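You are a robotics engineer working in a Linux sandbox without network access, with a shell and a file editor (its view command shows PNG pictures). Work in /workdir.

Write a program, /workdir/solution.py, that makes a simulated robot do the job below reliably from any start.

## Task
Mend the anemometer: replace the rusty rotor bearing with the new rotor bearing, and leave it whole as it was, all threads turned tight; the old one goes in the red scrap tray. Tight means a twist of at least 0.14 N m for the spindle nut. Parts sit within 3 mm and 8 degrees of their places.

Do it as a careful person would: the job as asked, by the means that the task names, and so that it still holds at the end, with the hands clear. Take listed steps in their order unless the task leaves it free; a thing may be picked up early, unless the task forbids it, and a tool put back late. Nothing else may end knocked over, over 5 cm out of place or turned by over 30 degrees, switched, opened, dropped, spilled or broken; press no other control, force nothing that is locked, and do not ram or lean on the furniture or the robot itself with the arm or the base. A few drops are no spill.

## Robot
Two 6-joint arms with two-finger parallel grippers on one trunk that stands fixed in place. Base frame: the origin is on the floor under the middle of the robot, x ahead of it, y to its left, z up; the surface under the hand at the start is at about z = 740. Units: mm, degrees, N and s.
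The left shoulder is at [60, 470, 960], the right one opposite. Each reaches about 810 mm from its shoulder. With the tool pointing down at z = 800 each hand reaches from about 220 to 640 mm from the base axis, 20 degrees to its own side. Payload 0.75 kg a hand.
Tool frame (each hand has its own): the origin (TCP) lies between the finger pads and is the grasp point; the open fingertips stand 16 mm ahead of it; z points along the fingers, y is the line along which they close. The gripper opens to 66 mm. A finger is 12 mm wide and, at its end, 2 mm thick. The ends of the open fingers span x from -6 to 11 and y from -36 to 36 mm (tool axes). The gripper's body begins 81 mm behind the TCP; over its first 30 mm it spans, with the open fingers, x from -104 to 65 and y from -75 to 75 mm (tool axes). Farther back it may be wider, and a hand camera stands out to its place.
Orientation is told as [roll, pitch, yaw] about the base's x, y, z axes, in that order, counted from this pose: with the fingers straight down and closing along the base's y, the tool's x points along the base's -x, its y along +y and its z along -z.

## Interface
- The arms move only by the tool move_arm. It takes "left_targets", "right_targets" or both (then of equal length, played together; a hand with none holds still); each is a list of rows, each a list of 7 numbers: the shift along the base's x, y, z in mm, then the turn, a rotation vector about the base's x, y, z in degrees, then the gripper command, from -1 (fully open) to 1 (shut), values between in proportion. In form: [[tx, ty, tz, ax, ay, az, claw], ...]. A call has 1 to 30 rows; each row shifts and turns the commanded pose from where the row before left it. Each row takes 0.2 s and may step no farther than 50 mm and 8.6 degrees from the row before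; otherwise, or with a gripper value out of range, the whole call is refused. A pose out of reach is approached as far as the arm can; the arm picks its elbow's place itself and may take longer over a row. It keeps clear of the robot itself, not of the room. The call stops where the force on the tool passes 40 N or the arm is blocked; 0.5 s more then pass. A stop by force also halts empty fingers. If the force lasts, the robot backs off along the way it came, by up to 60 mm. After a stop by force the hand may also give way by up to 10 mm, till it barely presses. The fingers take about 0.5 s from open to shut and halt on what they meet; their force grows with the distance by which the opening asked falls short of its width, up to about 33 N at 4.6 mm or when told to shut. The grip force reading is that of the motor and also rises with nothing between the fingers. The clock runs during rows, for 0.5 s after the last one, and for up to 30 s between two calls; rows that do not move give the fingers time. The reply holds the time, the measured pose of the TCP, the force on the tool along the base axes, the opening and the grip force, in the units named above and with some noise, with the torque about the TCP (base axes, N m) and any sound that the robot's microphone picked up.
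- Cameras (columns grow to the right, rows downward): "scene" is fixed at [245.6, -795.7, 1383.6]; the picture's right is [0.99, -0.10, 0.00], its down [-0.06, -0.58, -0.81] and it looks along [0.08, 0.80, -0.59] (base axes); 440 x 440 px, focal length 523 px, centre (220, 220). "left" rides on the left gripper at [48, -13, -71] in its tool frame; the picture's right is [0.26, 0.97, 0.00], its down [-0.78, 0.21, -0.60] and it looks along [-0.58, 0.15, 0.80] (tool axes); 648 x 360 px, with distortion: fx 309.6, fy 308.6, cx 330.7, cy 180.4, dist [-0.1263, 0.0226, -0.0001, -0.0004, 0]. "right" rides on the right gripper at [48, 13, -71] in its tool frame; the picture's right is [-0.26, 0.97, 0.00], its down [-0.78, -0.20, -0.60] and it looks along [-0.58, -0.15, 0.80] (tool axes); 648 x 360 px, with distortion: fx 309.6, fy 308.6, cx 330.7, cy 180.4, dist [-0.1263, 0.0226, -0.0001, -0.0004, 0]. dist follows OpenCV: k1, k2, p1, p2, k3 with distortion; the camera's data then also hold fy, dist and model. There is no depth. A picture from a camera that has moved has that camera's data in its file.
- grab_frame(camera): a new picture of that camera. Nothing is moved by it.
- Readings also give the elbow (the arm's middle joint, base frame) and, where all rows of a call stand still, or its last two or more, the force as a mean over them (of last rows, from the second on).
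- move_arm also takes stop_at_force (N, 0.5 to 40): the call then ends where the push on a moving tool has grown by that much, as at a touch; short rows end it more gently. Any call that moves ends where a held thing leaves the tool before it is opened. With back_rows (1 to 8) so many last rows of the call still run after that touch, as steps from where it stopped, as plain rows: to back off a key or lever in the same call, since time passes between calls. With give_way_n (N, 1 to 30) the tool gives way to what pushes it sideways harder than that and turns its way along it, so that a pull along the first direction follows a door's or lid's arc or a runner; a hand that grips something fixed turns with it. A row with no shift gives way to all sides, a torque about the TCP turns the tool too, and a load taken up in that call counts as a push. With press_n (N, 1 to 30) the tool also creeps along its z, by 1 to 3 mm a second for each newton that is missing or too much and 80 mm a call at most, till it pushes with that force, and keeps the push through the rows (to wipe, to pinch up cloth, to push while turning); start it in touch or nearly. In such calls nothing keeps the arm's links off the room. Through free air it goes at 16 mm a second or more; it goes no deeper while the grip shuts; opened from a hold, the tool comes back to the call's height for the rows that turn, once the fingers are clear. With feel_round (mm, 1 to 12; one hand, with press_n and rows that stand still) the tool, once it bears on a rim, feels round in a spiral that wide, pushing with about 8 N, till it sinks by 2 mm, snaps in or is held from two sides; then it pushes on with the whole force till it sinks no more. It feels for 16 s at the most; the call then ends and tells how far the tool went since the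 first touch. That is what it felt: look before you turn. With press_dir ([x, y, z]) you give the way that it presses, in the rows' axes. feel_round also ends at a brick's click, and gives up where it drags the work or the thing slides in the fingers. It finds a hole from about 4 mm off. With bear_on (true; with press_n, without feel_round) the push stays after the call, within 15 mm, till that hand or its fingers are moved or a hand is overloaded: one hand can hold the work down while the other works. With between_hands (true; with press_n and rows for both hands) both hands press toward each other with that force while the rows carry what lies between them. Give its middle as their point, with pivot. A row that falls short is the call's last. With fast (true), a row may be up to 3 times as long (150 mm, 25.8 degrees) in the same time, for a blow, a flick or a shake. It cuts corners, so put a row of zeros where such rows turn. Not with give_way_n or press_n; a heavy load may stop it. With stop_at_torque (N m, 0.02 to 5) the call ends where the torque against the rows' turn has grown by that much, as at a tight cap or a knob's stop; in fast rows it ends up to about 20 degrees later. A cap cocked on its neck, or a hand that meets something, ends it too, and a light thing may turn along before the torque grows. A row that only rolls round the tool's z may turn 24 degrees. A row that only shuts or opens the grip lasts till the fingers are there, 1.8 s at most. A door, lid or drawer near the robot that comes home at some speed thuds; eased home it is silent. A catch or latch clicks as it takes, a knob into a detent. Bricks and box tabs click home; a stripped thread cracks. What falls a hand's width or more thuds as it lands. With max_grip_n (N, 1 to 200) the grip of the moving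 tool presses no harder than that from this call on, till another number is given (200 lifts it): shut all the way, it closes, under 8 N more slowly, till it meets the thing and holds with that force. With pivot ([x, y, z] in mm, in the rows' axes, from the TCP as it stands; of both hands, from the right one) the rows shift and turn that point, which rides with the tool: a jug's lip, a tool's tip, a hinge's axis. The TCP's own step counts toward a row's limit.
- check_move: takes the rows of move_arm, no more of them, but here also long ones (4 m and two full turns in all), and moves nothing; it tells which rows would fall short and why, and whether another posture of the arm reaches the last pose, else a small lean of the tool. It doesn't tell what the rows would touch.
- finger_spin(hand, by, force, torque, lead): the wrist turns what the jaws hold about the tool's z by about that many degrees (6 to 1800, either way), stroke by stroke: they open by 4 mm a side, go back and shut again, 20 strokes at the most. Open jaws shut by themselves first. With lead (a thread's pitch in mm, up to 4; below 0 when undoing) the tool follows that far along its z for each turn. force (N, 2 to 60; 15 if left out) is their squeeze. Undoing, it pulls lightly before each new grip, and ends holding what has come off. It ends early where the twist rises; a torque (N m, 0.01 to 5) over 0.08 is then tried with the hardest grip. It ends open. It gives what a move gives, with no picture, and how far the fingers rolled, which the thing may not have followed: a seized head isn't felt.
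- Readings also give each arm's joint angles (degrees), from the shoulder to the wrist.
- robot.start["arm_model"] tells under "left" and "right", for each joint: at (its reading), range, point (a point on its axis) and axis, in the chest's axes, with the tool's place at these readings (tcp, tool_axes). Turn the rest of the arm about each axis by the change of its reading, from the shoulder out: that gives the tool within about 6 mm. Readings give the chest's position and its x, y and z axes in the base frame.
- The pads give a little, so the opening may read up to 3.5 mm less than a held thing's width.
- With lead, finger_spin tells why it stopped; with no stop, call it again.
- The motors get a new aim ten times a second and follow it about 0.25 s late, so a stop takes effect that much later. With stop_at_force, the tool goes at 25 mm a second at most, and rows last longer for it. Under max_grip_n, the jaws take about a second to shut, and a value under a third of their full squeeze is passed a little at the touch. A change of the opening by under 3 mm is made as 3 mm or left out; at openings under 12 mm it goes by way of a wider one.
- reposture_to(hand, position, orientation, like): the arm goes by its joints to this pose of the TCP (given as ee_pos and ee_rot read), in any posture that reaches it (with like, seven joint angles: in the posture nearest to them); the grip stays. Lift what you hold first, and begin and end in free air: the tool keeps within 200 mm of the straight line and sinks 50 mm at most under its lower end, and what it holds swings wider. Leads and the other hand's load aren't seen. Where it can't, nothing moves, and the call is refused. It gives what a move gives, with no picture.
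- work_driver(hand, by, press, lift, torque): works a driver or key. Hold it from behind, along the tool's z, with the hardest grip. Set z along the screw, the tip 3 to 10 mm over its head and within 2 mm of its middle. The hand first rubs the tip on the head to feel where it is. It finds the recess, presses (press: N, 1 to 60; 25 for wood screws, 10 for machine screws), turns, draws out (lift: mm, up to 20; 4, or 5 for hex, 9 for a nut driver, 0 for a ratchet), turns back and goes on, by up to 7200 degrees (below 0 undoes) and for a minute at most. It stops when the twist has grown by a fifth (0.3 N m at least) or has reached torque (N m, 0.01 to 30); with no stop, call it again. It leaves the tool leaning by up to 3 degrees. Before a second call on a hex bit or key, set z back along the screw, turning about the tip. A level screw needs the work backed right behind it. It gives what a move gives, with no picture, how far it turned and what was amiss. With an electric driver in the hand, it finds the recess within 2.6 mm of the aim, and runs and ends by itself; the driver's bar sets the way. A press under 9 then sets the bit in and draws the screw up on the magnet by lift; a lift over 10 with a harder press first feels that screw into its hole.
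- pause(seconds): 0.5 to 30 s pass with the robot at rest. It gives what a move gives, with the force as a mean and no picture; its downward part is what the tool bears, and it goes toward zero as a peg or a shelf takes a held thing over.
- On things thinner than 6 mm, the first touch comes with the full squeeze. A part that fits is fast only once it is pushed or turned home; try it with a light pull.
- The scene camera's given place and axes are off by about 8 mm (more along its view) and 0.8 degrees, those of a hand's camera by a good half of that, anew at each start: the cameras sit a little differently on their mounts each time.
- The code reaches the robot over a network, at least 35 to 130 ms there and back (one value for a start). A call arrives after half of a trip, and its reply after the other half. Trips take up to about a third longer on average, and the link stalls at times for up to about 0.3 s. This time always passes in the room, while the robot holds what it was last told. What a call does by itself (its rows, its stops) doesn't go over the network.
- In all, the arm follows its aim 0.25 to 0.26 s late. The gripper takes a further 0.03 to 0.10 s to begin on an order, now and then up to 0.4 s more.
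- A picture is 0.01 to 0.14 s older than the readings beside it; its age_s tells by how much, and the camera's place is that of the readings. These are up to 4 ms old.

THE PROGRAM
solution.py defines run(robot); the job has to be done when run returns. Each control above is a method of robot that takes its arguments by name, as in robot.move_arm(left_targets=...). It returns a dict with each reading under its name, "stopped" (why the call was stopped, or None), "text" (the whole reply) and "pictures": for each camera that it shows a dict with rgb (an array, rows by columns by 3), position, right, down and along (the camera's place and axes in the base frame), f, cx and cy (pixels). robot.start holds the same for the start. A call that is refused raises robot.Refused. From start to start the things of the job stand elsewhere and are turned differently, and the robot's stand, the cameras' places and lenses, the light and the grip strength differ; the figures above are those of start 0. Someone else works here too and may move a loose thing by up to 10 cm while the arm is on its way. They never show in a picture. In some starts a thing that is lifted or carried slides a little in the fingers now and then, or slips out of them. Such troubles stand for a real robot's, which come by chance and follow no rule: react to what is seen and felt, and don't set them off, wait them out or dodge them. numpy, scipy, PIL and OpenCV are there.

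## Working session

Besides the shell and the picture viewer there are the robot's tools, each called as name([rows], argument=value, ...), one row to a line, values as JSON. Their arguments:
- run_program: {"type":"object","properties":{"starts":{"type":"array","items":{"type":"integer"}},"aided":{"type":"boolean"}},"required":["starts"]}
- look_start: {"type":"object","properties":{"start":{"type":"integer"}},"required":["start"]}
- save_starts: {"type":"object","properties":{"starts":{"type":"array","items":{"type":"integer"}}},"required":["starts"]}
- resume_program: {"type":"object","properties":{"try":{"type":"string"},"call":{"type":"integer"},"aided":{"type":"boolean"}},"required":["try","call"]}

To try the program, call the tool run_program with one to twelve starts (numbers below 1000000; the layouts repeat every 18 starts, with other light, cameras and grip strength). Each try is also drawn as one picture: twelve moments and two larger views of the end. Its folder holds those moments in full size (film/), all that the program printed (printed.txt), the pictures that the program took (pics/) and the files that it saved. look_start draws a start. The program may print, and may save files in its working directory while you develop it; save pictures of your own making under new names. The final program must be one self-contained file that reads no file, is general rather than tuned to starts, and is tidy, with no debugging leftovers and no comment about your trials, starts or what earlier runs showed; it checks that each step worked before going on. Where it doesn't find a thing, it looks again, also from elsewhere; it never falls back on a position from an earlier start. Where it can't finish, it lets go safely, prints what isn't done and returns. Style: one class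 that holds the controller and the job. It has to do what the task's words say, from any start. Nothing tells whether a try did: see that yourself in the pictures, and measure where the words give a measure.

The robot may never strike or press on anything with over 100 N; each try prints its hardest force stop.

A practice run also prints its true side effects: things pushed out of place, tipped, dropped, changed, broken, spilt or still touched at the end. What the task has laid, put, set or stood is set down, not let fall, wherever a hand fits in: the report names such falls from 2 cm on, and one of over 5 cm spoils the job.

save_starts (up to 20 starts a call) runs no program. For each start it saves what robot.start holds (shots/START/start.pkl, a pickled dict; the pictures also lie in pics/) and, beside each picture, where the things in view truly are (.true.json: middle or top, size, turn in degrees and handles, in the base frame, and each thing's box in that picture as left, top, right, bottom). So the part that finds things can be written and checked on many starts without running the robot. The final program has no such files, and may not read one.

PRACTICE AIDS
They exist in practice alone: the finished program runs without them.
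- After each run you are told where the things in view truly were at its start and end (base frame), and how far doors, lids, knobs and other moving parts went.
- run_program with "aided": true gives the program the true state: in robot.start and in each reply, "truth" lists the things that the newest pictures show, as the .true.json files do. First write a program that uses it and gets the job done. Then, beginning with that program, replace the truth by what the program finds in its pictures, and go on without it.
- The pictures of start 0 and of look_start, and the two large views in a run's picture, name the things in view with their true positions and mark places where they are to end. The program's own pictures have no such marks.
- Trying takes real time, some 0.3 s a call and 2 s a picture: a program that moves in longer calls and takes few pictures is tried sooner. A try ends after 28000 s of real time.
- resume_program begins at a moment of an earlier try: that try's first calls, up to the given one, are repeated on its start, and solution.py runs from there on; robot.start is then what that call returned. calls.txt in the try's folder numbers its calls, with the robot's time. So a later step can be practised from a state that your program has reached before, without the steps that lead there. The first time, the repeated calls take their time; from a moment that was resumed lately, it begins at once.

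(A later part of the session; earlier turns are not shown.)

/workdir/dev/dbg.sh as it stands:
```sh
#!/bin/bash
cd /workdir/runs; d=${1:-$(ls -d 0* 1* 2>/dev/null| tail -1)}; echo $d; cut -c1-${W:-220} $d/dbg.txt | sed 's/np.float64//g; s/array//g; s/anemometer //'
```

```bash
cd /workdir/dev; W=190 ./dbg.sh | sed 's/  */ /g' | head -150
```

```text
027_start10
-- [395, -5] 0
 settle [ -0.4 2.53 -13.37 -0.97 0.21 0.46] [-4. -6.8 -0.2]
 settle [-1.48 0.56 -2.97 -0.9 0.15 0.46] [-6. -8.7 -0.8]
 settle [-0.89 0.01 -2.77 -1.08 -0.08 0.46] [-0.2 -0.6 0.3]
 settle [ 0.36 0.95 0.01 -0.65 -0.52 0.46] [-4. -6.4 -0.1]
 settle [ 0.12 0.39 0.8 -0.7 -0.48 0.56] [ -7.4 -10.1 -1.5]
 descent 9:0.3 9:0.7 4:0.2 2:0.1 -4:1.1 -5:0.6 -7:0.8 -13:1.3 tilt 0.8
-- [395, -5] 145
 settle [ -0.07 2.88 -13.43 1.73 -2.03 0.94] [-1.7 -3.6 -0.5]
 settle [ 1.21 4.14 14.46 1.76 -2.04 0.64] [ 9.1 12.6 0.1]
 settle [ 1.56 1.11 3.09 -0.56 -0.2 0.36] [ 8.2 12.4 0.1]
 settle [-0.03 -0.01 2.18 -1. 0.4 0.36] [ 8. 10.4 0.4]
 settle [-0.24 0.28 -2.72 -0.99 0.4 0.36] [-1.3 -2.7 -2.5]
 settle [ -0.84 -0.3 -10.84 -1.17 0.64 0.36] [-5.8 -8.3 -1.9]
 settle [-0.78 -0.84 -6.53 -1.02 0.49 0.36] [-0.7 -1.5 1.4]
 settle [ 0.17 -0.55 -0.8 -0.27 0.14 0.27] [-6.7 -8.8 -1.2]
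 descent 13:0.8 9:1.2 5:0.3 4:0.5 3:0.6 1:0.7 -1:1.3 -8:1.8 tilt 0.42
-- [395, -5] -40
 settle [ -0.28 -0.02 -13.46 -0.26 0.98 0.16] [-1.6 -1.8 1.4]
 settle [-0.65 -1.13 -5.47 -0.23 0.88 0.16] [0.7 1.3 1.6]
 settle [0.35 0.25 0.52 0.51 0.36 0.16] [-2.1 -3. -0.3]
 descent 10:0.2 4:0.9 -3:0.9 -3:0.4 -7:1.1 -7:0.9 -10:1.9 -16:1.0 tilt 0.84
-- [515, -130] 0
 settle [ 1.17 0.41 -16.17 -0.3 0.56 -0.4 ] [-9.7 -6.7 -2.9]
 settle [-0.14 -0.67 -5.37 -0.46 0.78 -0.4 ] [-2.9 -1.8 1.1]
 settle [ 0.23 -0.32 1.13 -0.35 0.63 -0.4 ] [1.4 2.1 1.5]
 descent 11:0.6 6:0.4 2:1.2 1:0.6 0:1.3 -5:0.7 -7:0.8 -7:0.8 tilt 0.85
-- [515, -130] 145
 settle [ -0.79 0.89 -15.84 0.37 -2.59 0.59] [2.5 1.9 2.4]
 settle [ 3.24 2.87 14.66 1.17 -2.66 0.18] [12.8 9.4 -0.1]
 settle [ 0.44 2.25 1.4 -0.3 -0.11 0.2 ] [9.8 7.3 0.8]
 settle [-0.4 1.34 0.89 -0.61 0.28 0.2 ] [ 2.5 1.5 -2.8]
 settle [-0.2 -0.1 1.19 -1.01 0.27 0.2 ] [10.7 7.2 -0.4]
 settle [ 0.29 0.05 -2.12 -0.8 0.26 0.1 ] [-2.3 -2.5 -2.6]
 descent 15:0.8 14:1.8 12:0.7 9:0.7 8:0.5 8:0.5 5:0.5 3:0.5 tilt 0.95
-- [515, -130] -40
 settle [ 1.8 1.11 -16.37 0.86 1.16 0.01] [ 0.1 -0.2 1.6]
 settle [-0.29 -0.05 -5.97 0.17 1.09 0.11] [-0.2 1.7 2.2]
 settle [ 0.54 -0.38 0.52 0.32 0.49 0.01] [-0.2 -0.2 2.2]
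 descent 9:0.5 6:0.5 4:0.4 2:0.6 -1:0.7 -3:0.4 -7:0.2 -9:0.5 tilt 0.5
-- [330, -130] 0
 settle [ 1.02 3.88 -12.09 -0.36 0.03 0.29] [-3.2 -4.1 -0.1]
 settle [-1.45 -2.75 -5.14 -2.48 1.08 0.37] [0.9 1.1 1.3]
 settle [ 0.25 2.43 1.5 -0.23 0.18 0.09] [-2.5 -4.9 -0.5]
 settle [-0.14 1.33 1.41 -0.24 0.18 0.19] [-3.6 -4.6 0.3]
 settle [ 0.43 -0.67 0.91 -0.78 -0.02 0.39] [-3.5 -4.7 -0.4]
 descent 11:1.9 10:1.7 8:1.7 4:1.0 2:1.4 -1:1.0 -3:1.0 -5:0.2 tilt 0.76
-- [330, -130] 145
 settle [ -0.13 6.77 -14.65 1.63 -2.04 0.77] [-0.6 -1.8 0.8]
 settle [-0.45 2.13 5.2 -1.1 -0.53 0.79] [ 2.8 4.2 -1.4]
 settle [ 1.39 1.45 3.91 -0.75 -0.63 0.79] [ 0.5 0.5 -3.6]
 settle [ 0.03 -0.41 -0.2 -0.9 -0.47 0.79] [-0.1 -1. -3.3]
 settle [-0.66 -0.65 -1.2 -0.77 -0.23 0.89] [-0.1 -1.2 -2.4]
 descent 13:1.7 13:1.6 12:0.4 12:0.4 11:1.2 8:0.6 6:0.8 4:0.6 tilt 0.72
-- [330, -130] -40
 settle [ 0.84 3.89 -11.49 0.08 0.63 -0.01] [-3.9 -3.4 -0.6]
 settle [-1.89 -1.51 -4.25 -1.91 1.86 0.26] [1.5 1.9 0.9]
 settle [ 1.89 1.3 -0.09 -0.45 0.22 0.29] [-3.5 -5. 0. ]
 settle [ 1.19 0.2 0.01 -0.45 0.22 0.29] [-3.1 -3.1 0.9]
 settle [-0.73 0.35 -0.28 -0.32 0.55 0.19] [-2.8 -2.9 0.2]
 descent 12:2.2 10:1.6 8:0.3 6:0.2 3:0.6 1:0.4 -2:0.3 -4:0.8 tilt 0.64
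```

```bash
cd /workdir/dev; ls; wc -l p*.py; cat mk.sh; cat rec.py; cat dbg.sh
```

```text
base.py
core.py
dbg.sh
dims.pkl
e1.py
e10.py
e2.py
e3.py
e4.py
e5.py
e6.py
e7.py
e8.py
e9.py
ex.py
fit1.pkl
fit2.pkl
geo.py
lay.pkl
mk.sh
mont.py
off.py
p1_geometry.py
p2_old.txt
p2_shapes.py
p3_vision.py
p4_job.py
p4_old.txt
rec.py
t1.py
t10.py
t11.py
t12.py
t13.py
t14.py
t15.py
t16.py
t17.py
t18.py
t19.py
t2.py
t20.py
t21.py
t3.py
t4.py
t5.py
t6.py
t7.py
t8.py
t9.py
  147 p1_geometry.py
  216 p2_shapes.py
  219 p3_vision.py
  779 p4_job.py
 1361 total
#!/bin/bash
cd /workdir/dev; cat p1_geometry.py p2_shapes.py p3_vision.py p4_job.py > core.py
if [ -n "$1" ]; then cat core.py rec.py "$@" > ../solution.py; else cp core.py ../solution.py; fi
python3 -m py_compile ../solution.py

import pickle, os, time, traceback
np.set_printoptions(precision=2,suppress=True,linewidth=170)
U=np.array([1,1,1,57.3,57.3,57.3])
_LOG=[]
def L(*a):
    _LOG.append(' '.join(str(round(x,2)) if isinstance(x,(float,np.floating)) else str(x) for x in a))
class Rec:
    def __init__(s,robot):
        s._r=robot; s.start=robot.start; s.Refused=robot.Refused; s.log=[('start',{},s._strip(robot.start))]
    def _strip(s,r):
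        o={k:v for k,v in r.items() if k!='pictures'}
        o['pictures']={c:{k:(cv2.imencode('.png',v[...,::-1])[1] if k=='rgb' else v) for k,v in p.items()} for c,p in r.get('pictures',{}).items()}
        return o
    def __getattr__(s,n):
        def f(**kw):
            r=getattr(s._r,n)(**kw); s.log.append((n,kw,s._strip(r)))
            if r.get('stopped'): L('  #%d'%(len(s.log)-1),n,'STOPPED',r['stopped'])
            return r
        return f
    def save(s):
        pickle.dump(s.log,open('log.pkl','wb')); open('dbg.txt','w').write('\n'.join(_LOG)+'\n')
def truth(r,name):
    for t in r.get('truth',[]):
        if t['name']==name: return t
def keep(m,tag):
    d={k:v for k,v in vars(m).items() if k not in('robot','reply')}
    pickle.dump(d,open('state_%s.pkl'%tag,'wb')); L('KEEP',tag,'call',len(m.robot.log)-1)
def restore(robot,path):
    m=Mender.__new__(Mender); vars(m).update(pickle.load(open(path,'rb'))); m.robot=robot; m.reply=robot.start
    if 'right_ee_pos' not in m.reply: m.reply=robot.pause(seconds=0.5)
    return m
def run(robot):
    robot=Rec(robot)
    try: job(robot)
    except Exception: L(traceback.format_exc()); print(traceback.format_exc()[-600:])
    finally: robot.save()
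def begin(robot):
    m=Mender(robot); b=truth(robot.start,'anemometer body')
    m.body=frame(spin(b['yaw']),[b['centre'][0],b['centre'][1],750])
    hand='right' if b['centre'][1]<0 else 'left'
    m.use('left' if hand=='right' else 'right'); m.go(tool_pose([280,380*m.side,1080],0))
    m.use(hand); m.calibrate(); return m
def tr(m,*names):
    r=m.robot.grab_frame(camera='scene')
    for t in r.get('truth',[]):
        if any(n in t['name'] for n in names): L('   T',t['name'],t.get('centre'),'yaw',t.get('yaw'),'tilt',t.get('tilt'),t.get('foot_top_z'))
def st(m,tag):
    t=m.tool(); L(tag,'#%d'%(len(m.robot.log)-1),'t',m.reply['time_s'],'tool-body',t[:3,3]-m.body[:3,3],'z',-t[:2,2]*57.3,'yaw',bearing_of(-t[:3,0]),'F',np.array(m.read('force')),'T',np.array(m.read('torque')),'w',m.read('gripper_width'),'g',m.read('finger_force'))
#!/bin/bash
cd /workdir/runs; d=${1:-$(ls -d 0* 1* 2>/dev/null| tail -1)}; echo $d; cut -c1-${W:-220} $d/dbg.txt | sed 's/np.float64//g; s/array//g; s/anemometer //'
```

```bash
cd /workdir/dev; cat p1_geometry.py p2_shapes.py
```

```text
"""Mend the anemometer: change its rusty rotor bearing for the new one.

The working arm calibrates itself on the anemometer, whose shape is known. Every part is then
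found by fitting its outline to the hand camera's pictures, on the board and in the fingers.
Lengths are in mm; poses are 4 x 4 matrices.
"""
from collections import namedtuple
from types import SimpleNamespace

import cv2
import numpy as np
from scipy.optimize import least_squares
from scipy.spatial import cKDTree
from scipy.spatial.transform import Rotation

# ---------------------------------------------------------------------------------------------
# Poses
# ---------------------------------------------------------------------------------------------

UP = np.array([0.0, 0.0, 1.0])
FINGERS_DOWN = np.diag([-1.0, 1.0, -1.0])
DEG = np.pi / 180


def frame(rotation=None, place=None):
    pose = np.eye(4)
    if rotation is not None:
        pose[:3, :3] = rotation
    if place is not None:
        pose[:3, 3] = place
    return pose


def inverse(pose):
    return frame(pose[:3, :3].T, -pose[:3, :3].T @ pose[:3, 3])


def apply(pose, points):
    return np.asarray(points, float) @ pose[:3, :3].T + pose[:3, 3]


def turn(vector):
    return Rotation.from_rotvec(vector).as_matrix()


def spin(degrees):
    return turn(UP * degrees * DEG)


def twist(step):
    """The pose made of a shift and a rotation vector."""
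    return frame(turn(step[3:]), step[:3])


def offset(goal, pose):
    """Shift and rotation vector, in the common frame's axes, that lead from pose to goal."""
    return np.r_[goal[:3, 3] - pose[:3, 3], Rotation.from_matrix(goal[:3, :3] @ pose[:3, :3].T).as_rotvec()]


def shifted(pose, shift):
    return frame(pose[:3, :3], pose[:3, 3] + shift)


def squared_up(matrix):
    u, _, v = np.linalg.svd(np.asarray(matrix, float))
    return u @ v


def unit(vectors):
    vectors = np.asarray(vectors, float)
    return vectors / np.maximum(np.linalg.norm(vectors, axis=-1, keepdims=True), 1e-9)


def beyond(vector, slack):
    """The vector, shortened by the slack."""
    return unit(vector) * max(0.0, np.linalg.norm(vector) - slack)


def bearing_of(vector):
    return np.degrees(np.arctan2(vector[1], vector[0]))


def wrap(degrees, period=360):
    return (degrees + period / 2) % period - period / 2


def yaw_of(pose):
    return bearing_of(pose[:3, 0])


def upright(pose):
    return frame(spin(yaw_of(pose)), pose[:3, 3])


def tool_pose(place, yaw, lean=0.0):
    """Fingers down, the camera facing along yaw; lean swings the fingertips that way too."""
    return frame(spin(yaw) @ turn([0, -lean * DEG, 0]) @ FINGERS_DOWN, place)


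def beliefs(shift, rotation):
    """Information matrix for these spreads of the place (mm) and the rotation (degrees)."""
    spread = np.r_[np.broadcast_to(shift, 3), np.broadcast_to(rotation, 3) * DEG]
    return np.diag(spread ** -2.0)


# ---------------------------------------------------------------------------------------------
# Arm kinematics
# ---------------------------------------------------------------------------------------------

JOINTS = [0, 1, 3, 4, 5, 6]


def arm_chain(start, hand):
    model = start["arm_model"][hand]
    chest = frame(squared_up(np.transpose(start["chest axes"])), start["chest position"])
    return SimpleNamespace(
        rest=np.radians(model["at"])[JOINTS],
        limits=np.radians(model["range"])[JOINTS],
        points=apply(chest, model["point"])[JOINTS],
        axes=unit(np.array(model["axis"])[JOINTS] @ chest[:3, :3].T),
        tool=chest @ frame(squared_up(np.transpose(model["tool_axes"])), model["tcp"]),
    )


def forward(chain, joints):
    """The tool's pose and its Jacobian."""
    pose, points, axes = np.eye(4), [], []
    for point, axis, rotation in zip(chain.points, chain.axes, turn(chain.axes * (joints - chain.rest)[:, None])):
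        points.append(apply(pose, point))
        axes.append(pose[:3, :3] @ axis)
        pose = pose @ frame(rotation, point - rotation @ point)
    pose = pose @ chain.tool
    return pose, np.vstack([np.cross(axes, pose[:3, 3] - np.array(points)).T, np.transpose(axes)])


def solve_joints(chain, goal, joints):
    """Joint angles near the given ones that reach the goal, or None."""
    for _ in range(25):
        pose, jacobian = forward(chain, joints)
        error = offset(goal, pose)
        if np.linalg.norm(error[:3]) < 0.01 and np.linalg.norm(error[3:]) < 1e-4:
            return joints
        step = np.linalg.lstsq(jacobian, error, rcond=None)[0]
        joints = joints + step * min(1, 0.5 / np.abs(step).max())
    return None


# ---------------------------------------------------------------------------------------------
# Shapes, each in its own frame: the origin is the middle of the underside
# ---------------------------------------------------------------------------------------------

Cone = namedtuple("Cone", "a b radius_a radius_b stuff rims")
Slab = namedtuple("Slab", "low high stuff")

# Brightness, how much it varies with the light, and warmth (red less blue).
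STUFFS = {
    "board": (120, 25, 0), "plate": (100, 15, -40), "rail": (160, 20, 0), "red": (90, 25, 140),
    "white": (190, 20, 5), "white flank": (170, 20, 5), "black": (55, 15, 0), "black top": (60, 15, 0),
    "brass": (110, 60, 100), "brass top": (100, 60, 99), "rust": (70, 25, 60), "old seal": (70, 20, 0),
    "steel": (130, 70, 0), "shaft": (90, 50, 0), "seal": (110, 40, -70), "hole": (40, 15, 0), "bore": (110, 70, 0),
}


def ring(low, high, radius, stuff, top_radius=None, rims=(True, True)):
    return Cone(UP * low, UP * high, radius, top_radius or radius, stuff, rims)


def face(height, *discs):
    """Discs, given as radius and stuff, painted one over the other on a top face."""
    return [ring(height - 1, height + 0.02 * k, radius, stuff, rims=(False, True))
            for k, (radius, stuff) in enumerate(discs, 1)]


def slab(low, high, stuff):
    return Slab(np.array(low, float), np.array(high, float), stuff)


def rotor_shape():
    solids = [ring(0, 20, 17, "black")] + face(20, (16.98, "black top"), (4.6, "bore"))
    for k in range(3):
        root, joint, mouth, waist, tip = [
            spin(120 * k) @ [x, y, 9.8] for x, y in ((10, 0), (52, 0), (71.2, 9.05), (71.2, -6.7), (71.2, -13.9))
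        ]
        solids += [Cone(root, joint, 2.85, 2.85, "black", (False, False)),
                   Cone(mouth, waist, 20.8, 13.4, "black", (True, True)),
                   Cone(waist, tip, 13.4, 2.2, "black", (False, True))]
    return solids


def body_shape():
    solids = [slab([-45.4, -45.4, 0], [45.4, 45.4, 7.7], "plate")]
    for near, far in ((45.9, 51.6), (-51.6, -45.9)):
        solids += [slab([near, -38, 0], [far, 38, 7.7], "rail"), slab([-38, near, 0], [38, far, 7.7], "rail")]
    return solids + [
        ring(7.7, 23, 14.4, "white flank"), ring(23, 50.3, 22, "white flank"),
        ring(50.3, 62, 22, "white", 10, (False, True)), ring(62, 111.3, 4, "shaft", rims=(True, False)),
        ring(111.3, 119.3, 4, "steel", rims=(True, False)), ring(119.3, 121, 4, "steel", 2.8, (False, True))]


def bearing_shape(metal, seal):
    return [ring(0, 14, 13.7, metal)] + face(14, (11.35, seal), (7.55, metal), (5.1, "hole"))


SHAPES = {
    "body": body_shape(),
    "tray": [slab([-55, -45, 0], [55, 45, 28], "red"), slab([-55.1, -45.1, 0], [55.1, 45.1, 1], "red")],
    "rusty bearing": bearing_shape("rust", "old seal"),
    "new bearing": bearing_shape("steel", "seal"),
    "rotor": rotor_shape(),
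    "cowl": [ring(0, 9, 19.1, "white flank"), ring(9, 14, 19.1, "white", 10, (False, True))] + face(14, (4.6, "bore")),
    "nut": [ring(0, 9.6, 7.9, "brass"), ring(9.6, 20, 14.1, "brass")] + face(20, (14.08, "brass top"), (4.2, "hole")),
}

# Where a part's underside sits on the spindle, its height, its width between the fingers, how far
# above its underside the fingertips take it, and how far above the board its underside rests.
Part = namedtuple("Part", "seat height width fingertips rest")
PARTS = {
    "rusty bearing": Part(62, 14, 27, 3, 0),
    "new bearing": Part(62, 14, 27, 3, 0),
    "rotor": Part(76, 20, 33, 7, 11),
    "cowl": Part(96, 14, 37, 2, 0),
    "nut": Part(110, 20, 26.5, 4, 0),
}
SPINDLE_TOP = 121
THREAD_LENGTH = 8
THREAD_PITCH = 1.25
BOARD_HEIGHT = 750
BOARD_CORNERS = np.array([[-190, -360], [130, 360]])
BOARD_THICKNESS = 10
TRAY_FLOOR = 4
FINGERTIP = 16.4
FULL_OPENING = 66


def moved(solids, pose):
    return [s._replace(a=apply(pose, s.a), b=apply(pose, s.b)) for s in solids]


def first_hit(solid, eye, rays):
    """Distance along each ray to the solid; infinite where it misses."""
    with np.errstate(all="ignore"):
        if isinstance(solid, Slab):
            a, b = (solid.low - eye) / rays, (solid.high - eye) / rays
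            enter, leave = np.minimum(a, b).max(1), np.maximum(a, b).min(1)
            return np.where((enter < leave) & (enter > 0), enter, np.inf)
        length = np.linalg.norm(solid.b - solid.a)
        axis = (solid.b - solid.a) / length
        eye_along, ray_along = (eye - solid.a) @ axis, rays @ axis
        eye_across, ray_across = eye - solid.a - eye_along * axis, rays - ray_along[:, None] * axis
        slope = (solid.radius_b - solid.radius_a) / length
        radius = solid.radius_a + slope * eye_along
        a = (ray_across ** 2).sum(1) - (slope * ray_along) ** 2
        b = ray_across @ eye_across - radius * slope * ray_along
        root = np.sqrt(b * b - a * (eye_across @ eye_across - radius ** 2))
        best = np.full(len(rays), np.inf)
        for t in ((-b - root) / a, (-b + root) / a):
            along = eye_along + t * ray_along
            best = np.where((along >= 0) & (along <= length) & (t > 0) & (t < best), t, best)
        for along, radius in ((0, solid.radius_a), (length, solid.radius_b)):
            t = (along - eye_along) / ray_along
            inside = ((eye_across + t[:, None] * ray_across) ** 2).sum(1) <= radius ** 2
            best = np.where(inside & (t > 0) & (t < best), t, best)
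        return best


def segment(a, b, step):
    count = max(2, int(np.linalg.norm(b - a) / step + 0.37))
    return a + (b - a) * ((np.arange(count) + 0.5) / count)[:, None], np.tile(unit(b - a), (count, 1))


def cross_axes(axis):
    first = unit(np.cross(axis, [1, 0, 0] if abs(axis[0]) < 0.8 else [0, 1, 0]))
    return first, np.cross(axis, first)


def contours(solid, eye, step):
    """Points and directions along the solid's rims and, as seen from the eye, its flanks."""
    if isinstance(solid, Slab):
        (x0, y0, _), (x1, y1, z) = solid.low, solid.high
        corners = np.array([[x0, y0, z], [x1, y0, z], [x1, y1, z], [x0, y1, z]], float)
        return [segment(corners[k - 1], corners[k], step) for k in range(4)]
    length = np.linalg.norm(solid.b - solid.a)
    axis = (solid.b - solid.a) / length
    u, v = cross_axes(axis)
    lines = []
    for middle, radius, shown in zip((solid.a, solid.b), (solid.radius_a, solid.radius_b), solid.rims):
        if shown:
            t = np.linspace(0, 2 * np.pi, max(12, int(6.3 * radius / step + 0.37)), endpoint=False)[:, None]
            lines.append((middle + radius * (np.cos(t) * u + np.sin(t) * v), np.cos(t) * v - np.sin(t) * u))
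    sight = eye - solid.a
    radius = solid.radius_a + (solid.radius_b - solid.radius_a) / length * (sight @ axis)
    cosine = radius / max(np.hypot(sight @ u, sight @ v), 1e-6)
    if length > 1 and abs(cosine) < 1:
        for side in (-1, 1):
            t = np.arctan2(sight @ v, sight @ u) + side * np.arccos(cosine)
            out = np.cos(t) * u + np.sin(t) * v
            lines.append(segment(solid.a + solid.radius_a * out, solid.b + solid.radius_b * out, step))
    return lines


def outline_of(solids, step=5):
    """Points along all rims and flanks of the solids."""
    points = []
    for solid in solids:
        if isinstance(solid, Cone):
            solid = solid._replace(rims=(True, True))
        points += [line for line, _ in contours(solid, np.array([1e3, 1e3, 1e3]), step)]
    return np.vstack(points)


def visible_edges(solids, eye, step):
    """Edge points that the eye sees, with the change of brightness and warmth across each."""
    lines = [line for solid in solids for line in contours(solid, eye, step)]
    points, tangents = (np.vstack(column) for column in zip(*lines))
    distance = np.linalg.norm(points - eye, axis=1)
    rays = (points - eye) / distance[:, None]
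    across = np.cross(rays, tangents)
    slant, across = np.linalg.norm(across, axis=1), unit(across)
    looks = np.array([STUFFS[solid.stuff] for solid in solids] + [STUFFS["board"]], float)
    both = np.vstack([rays + 5e-4 * across, rays - 5e-4 * across])
    hits = np.array([first_hit(solid, eye, both) for solid in solids])
    depths = hits.min(0).reshape(2, -1)
    ahead, behind = looks[np.where(np.isfinite(depths), hits.argmin(0).reshape(2, -1), -1)]
    change = ahead - behind
    sure = np.abs(change[:, 0]) >= ahead[:, 1] + behind[:, 1]
    contrast = np.stack([np.sign(change[:, 0]) * sure, np.sign(change[:, 2]) * (np.abs(change[:, 2]) > 20)], 1)
    seen = (depths.max(0) > distance - 0.6) & (depths.min(0) > distance - 3) & (slant > 0.2) & change.any(1)
    return SimpleNamespace(points=points[seen], tangents=tangents[seen], across=across[seen],
                           contrast=contrast[seen], index=np.flatnonzero(seen))


def finger_lines(opening, side, length):
    """Ends of a finger's outer edge, its tip and its inner edge, in the tool frame."""
    near, far = (np.array([x, side * opening / 2, FINGERTIP]) for x in (8.0, -1.8))
    outer = near + [0, side * 2.05, 0]
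    return [(outer + length * np.array([0.203, side * 0.432, -1]), outer), (near, far),
            (far, far + length * np.array([-0.352, side * 0.097, -1]))]


def finger_edges(opening):
    points, tangents, across = [], [], []
    for side in (-1, 1):
        inside = np.array([3, side * (opening / 2 + 3), 0])
        for a, b in finger_lines(opening, side, 26):
            along, direction = segment(a + unit(b - a), b - unit(b - a), 1.0)
            points.append(along)
            tangents.append(direction)
            across.append(unit(along - inside))
    points, tangents, across = np.vstack(points), np.vstack(tangents), np.vstack(across)
    return SimpleNamespace(points=points, tangents=tangents, across=across,
                           contrast=np.tile([1.0, 0.0], (len(points), 1)), index=np.arange(len(points)))


def hand_clearance(tool, opening, points):
    """How far the nearest of the points stays from the fingers, the camera and the gripper's body."""
    x, y, z = apply(inverse(tool), points).T
    y, back = np.abs(y), FINGERTIP - z
    fingers = [-back, -2 - 0.352 * back - x, x - 8 - 0.203 * back, y - opening / 2 - 2 - 0.432 * back]
    camera = [68 - back, 25 - x, x - 78, y - 40]
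    palm = [97 - back, -104 - x, x - 65, y - 75]
    return min(np.max(gaps, axis=0).min() for gaps in (fingers, camera, palm))
```

```bash
cd /workdir/dev; cat p3_vision.py
```

```text
# ---------------------------------------------------------------------------------------------
# Pictures
# ---------------------------------------------------------------------------------------------


def make_view(picture):
    """A picture as brightness and warmth, balanced so that its grey parts are a middle grey."""
    rgb = np.asarray(picture["rgb"], np.float32)
    bright = rgb.mean(2)
    grey = (np.ptp(rgb, axis=2) < 0.25 * bright) & (bright > np.percentile(bright, 45))
    rgb = rgb * (125 / np.median(rgb[grey] if grey.any() else rgb.reshape(-1, 3) + 1, axis=0))
    axes = np.transpose([picture["right"], picture["down"], picture["along"]])
    return SimpleNamespace(
        rgb=rgb, tones=np.dstack([rgb.mean(2), rgb[..., 0] - rgb[..., 2]]),
        focal=np.array([picture["f"], picture.get("fy", picture["f"])]),
        centre=np.array([picture["cx"], picture["cy"]]),
        distortion=np.array(picture.get("dist", np.zeros(5)), float),
        pose=frame(squared_up(axes), picture["position"]), hidden=np.zeros(bright.shape, np.uint8),
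    )


def project(view, points):
    """Pixels of points in the camera's frame."""
    flat = points[..., :2] / np.maximum(points[..., 2:], 1.0)
    x, y = flat[..., :1], flat[..., 1:]
    r2 = np.minimum(x * x + y * y, 2.5)
    k1, k2, p1, p2, k3 = view.distortion
    skew = np.concatenate([2 * p1 * x * y + p2 * (r2 + 2 * x * x), p1 * (r2 + 2 * y * y) + 2 * p2 * x * y], -1)
    return (flat * (1 + r2 * (k1 + r2 * (k2 + r2 * k3))) + skew) * view.focal + view.centre


def pixels_of(view, points):
    """Pixels of points in the base frame."""
    return project(view, apply(inverse(view.pose), points))


def rays_of(view, pixels):
    """Directions in the base frame in which these pixels look."""
    pixels = np.asarray(pixels, float)
    rays = np.concatenate([(pixels - view.centre) / view.focal, np.ones_like(pixels[..., :1])], -1)
    for _ in range(12):
        rays[..., :2] += (pixels - project(view, rays)) / view.focal
    return unit(rays @ view.pose[:3, :3].T)


def at_height(view, pixels, height):
    rays, eye = rays_of(view, pixels), view.pose[:3, 3]
    return eye + rays * (height - eye[2]) / np.minimum(rays[..., 2:], -1e-3)


def sample(image, pixels):
    grid = np.float32(pixels).reshape(len(pixels), -1, 2)
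    values = cv2.remap(image, grid, None, cv2.INTER_LINEAR, borderMode=cv2.BORDER_REPLICATE)
    return values.reshape(pixels.shape[:-1] + image.shape[2:])


def in_sight(view, pixels):
    rows, columns = view.hidden.shape
    u, v = np.moveaxis(np.clip(pixels, -1, 10000).astype(int), -1, 0)
    inside = (u > 3) & (u < columns - 4) & (v > 3) & (v < rows - 4)
    return inside & (view.hidden[np.clip(v, 0, rows - 1), np.clip(u, 0, columns - 1)] == 0)


def hide(view, points, margin=3):
    """Leave out of all fits what lies behind the hull of these points of the base frame."""
    hull = cv2.convexHull(np.int32(np.clip(pixels_of(view, points), -3000, 3000)))
    cv2.fillConvexPoly(view.hidden, hull, 1)
    cv2.polylines(view.hidden, [hull], True, 1, 2 * margin)


def without(view, *things):
    """The same view with these things, each a shape and its pose, left out."""
    view = SimpleNamespace(**{**vars(view), "hidden": view.hidden.copy()})
    for shape, pose in things:
        for solid in shape:
            points = apply(pose, outline_of([solid]))
            if apply(inverse(view.pose), points)[:, 2].min() > 10:
                hide(view, points)
    return view


def lay_out(view, edges, pose):
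    """Where the edges of a thing at this pose fall in the picture, and their normals there."""
    pixels = pixels_of(view, apply(pose, edges.points))
    along = unit(pixels_of(view, apply(pose, edges.points + 0.1 * edges.tangents)) - pixels)
    normals = np.stack([-along[:, 1], along[:, 0]], 1)
    ahead = pixels_of(view, apply(pose, edges.points + 0.1 * edges.across)) - pixels
    return pixels, along, normals * np.sign((ahead * normals).sum(1))[:, None]


def edge_strength(slopes, contrast):
    """How well slopes of brightness and warmth match the contrast that is expected."""
    bright, warm = contrast[..., 0], contrast[..., 1]
    unsigned = np.where(warm == 0, 1.0, 0.4) * np.abs(slopes[..., 0])
    return np.where(bright == 0, unsigned, bright * slopes[..., 0]) + warm * slopes[..., 1]


def nearest_edges(view, pixels, along, normals, contrast, reach):
    """How far along each normal the picture's edge lies, and whether there is one."""
    steps = np.arange(-reach - 1, reach + 1.01, 0.5)
    line = pixels[:, None] + steps[None, :, None] * normals[:, None]
    tones = np.mean([sample(view.tones, line + k * along[:, None]) for k in (-1, 0, 1)], axis=0)
    strength = edge_strength(tones[:, 2:] - tones[:, :-2], contrast[:, None])
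    before, here, after, steps = strength[:, :-2], strength[:, 1:-1], strength[:, 2:], steps[2:-2]
    peak = (here >= before) & (here > after) & (here > 5)
    merit = np.where(peak, np.sqrt(np.abs(here)) * np.exp(-0.5 * (steps / reach) ** 2), 0)
    best = (np.arange(len(pixels)), merit.argmax(1))
    bend = np.minimum(before[best] - 2 * here[best] + after[best], -1e-6)
    return steps[best[1]] + 0.25 * np.clip((before[best] - after[best]) / bend, -1, 1), peak[best]


def is_large(shape):
    return isinstance(shape, list) and (len(shape) > 6 or isinstance(shape[0], Slab))


def edges_for(view, shape, pose, step):
    """A shape is a list of solids, or edges that are the same from everywhere."""
    if isinstance(shape, list):
        return visible_edges(shape, apply(inverse(pose), view.pose[:3, 3]), step)
    return shape


def fit(view, shape, pose, prior, reaches=(6, 4, 3, 2, 2), expected=None):
    """Move the shape from this pose till its edges lie on the picture's.

    The prior is the information about the expected pose, in the thing's own axes. The result
    holds the pose, the share of edge points that met an edge, the share that was in sight, and
    the information that the picture gave.
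    """
    expected = pose if expected is None else expected
    result = SimpleNamespace(pose=pose, match=0.0, shown=0.0, information=np.zeros((6, 6)))
    for reach in reaches:
        edges = edges_for(view, shape, pose, 1.5 if is_large(shape) else 0.8)
        pixels, along, normals = lay_out(view, edges, pose)
        shown = in_sight(view, pixels)
        if shown.sum() < 15:
            return result
        pixels, along, normals, points = pixels[shown], along[shown], normals[shown], edges.points[shown]
        distance, found = nearest_edges(view, pixels, along, normals, edges.contrast[shown], reach)
        nudges = np.diag([1e-2] * 3 + [1e-4] * 3)
        jacobian = np.transpose([
            ((pixels_of(view, apply(pose @ twist(nudge), points)) - pixels) * normals).sum(1) / nudge.max()
            for nudge in nudges])
        pull, step = prior @ offset(inverse(pose) @ expected, np.eye(4)), np.zeros(6)
        for _ in range(6):
            residual = distance - jacobian @ step
            weight = found / (1 + (4 * residual / reach) ** 2) / reach
            information = jacobian.T @ (jacobian * weight[:, None])
            step = np.linalg.solve(information + prior, jacobian.T @ (weight * distance) + pull)
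        pose = pose @ twist(step)
    close = found & (np.abs(distance - jacobian @ step) < 0.8)
    return SimpleNamespace(pose=pose, match=close.mean(), shown=shown.mean(), information=information)


def likely_poses(view, shape, poses, radius, step, count=3):
    """Slide the shape level from each of the poses; gives the places that match the edges best."""
    tiles = int(np.ceil(radius / 40))
    half = radius / tiles
    middles = (np.arange(tiles) * 2 + 1) * half - radius
    poses = [shifted(pose, [x, y, 0]) for pose in poses for x in middles for y in middles]
    corners = half * np.array([[0, 0, 0], [1, 1, 0], [1, -1, 0], [-1, 1, 0], [-1, -1, 0]])
    if tiles > 1:
        poses = [pose for pose in poses if in_sight(view, pixels_of(view, pose[:3, 3] + corners)).any()] or poses[:1]
    distance = np.median([np.linalg.norm(pose[:3, 3] - view.pose[:3, 3]) for pose in poses])
    blur = max(1.0, 0.45 * step * view.focal[0] / distance)
    smooth = cv2.GaussianBlur(view.tones, (0, 0), blur)
    slopes = np.dstack([cv2.Sobel(smooth, -1, 1, 0), cv2.Sobel(smooth, -1, 0, 1)]) * (blur / 8)
    line = np.arange(-half, half + step / 2, step)
    slides = np.stack(np.meshgrid(line, line, [0.0]), -1).reshape(-1, 3)
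    found = []
    for pose in poses:
        edges = edges_for(view, shape, pose, 6.0 if is_large(shape) else 2.5)
        _, _, normals = lay_out(view, edges, pose)
        pixels = pixels_of(view, apply(pose, edges.points) + slides[:, None])
        shown = in_sight(view, pixels)
        if shown.any():
            slope = sample(slopes, pixels)
            strength = edge_strength(slope[..., :2] * normals[:, :1] + slope[..., 2:] * normals[:, 1:], edges.contrast)
            merit = (np.clip(strength, -10, 10) * shown).sum(1) / np.maximum(shown.sum(1), 0.6 * len(normals))
            found.append((merit.max(), shifted(pose, slides[merit.argmax()])))
    return [pose for _, pose in sorted(found, key=lambda entry: -entry[0])[:count]]


def surface_tones(view, shape, pose):
    """For each stuff in sight, its share of the thing's picture and its brightness and warmth there."""
    outline = pixels_of(view, apply(pose, outline_of(shape)))
    grid = np.stack(np.meshgrid(*np.linspace(outline.min(0), outline.max(0), 40).T), -1).reshape(-1, 2)
    eye, rays = apply(inverse(pose), view.pose[:3, 3]), rays_of(view, grid) @ pose[:3, :3]
    hits = np.array([first_hit(solid, eye, rays) for solid in shape])
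    shown = np.isfinite(hits.min(0)) & in_sight(view, grid)
    stuffs = np.array([solid.stuff for solid in shape])[hits.argmin(0)[shown]]
    tones = sample(view.tones, grid)[shown]
    return {str(stuff): (np.mean(stuffs == stuff), *np.median(tones[stuffs == stuff], axis=0)) for stuff in set(stuffs)}


def colours_agree(view, shape, pose):
    """Whether the picture has the thing's colours at this pose; glare may whiten a metal."""
    agreeing = 0
    for stuff, (share, bright, warm) in surface_tones(view, shape, pose).items():
        usual, spread, warmth = STUFFS[stuff]
        if abs(warmth) > 20:
            glare = spread > 50 and bright > 160
            agreeing += share * (glare or 0.25 * min(1, bright / usual) < warm / warmth < 2.2 * bright / usual)
        else:
            agreeing += share * (abs(warm) < 15 + 0.1 * bright and (spread > 30 or 0.3 < bright / usual < 1.8))
    return agreeing > 0.75


def search(view, shape, poses, radius, step, prior, count=5, reaches=(6, 4, 3, 2, 2)):
    """The best fit of the shape within the radius of these poses; None if it is not there."""
    best = None
    for guess in likely_poses(view, shape, poses, radius, step, count):
        found = fit(view, shape, guess, prior, reaches)
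        found.merit = found.match * min(1, found.shown + 0.3)
        if (best is None or found.merit > best.merit) and colours_agree(view, shape, found.pose):
            best = found
    return best if best is not None and best.merit > 0.55 else None
```

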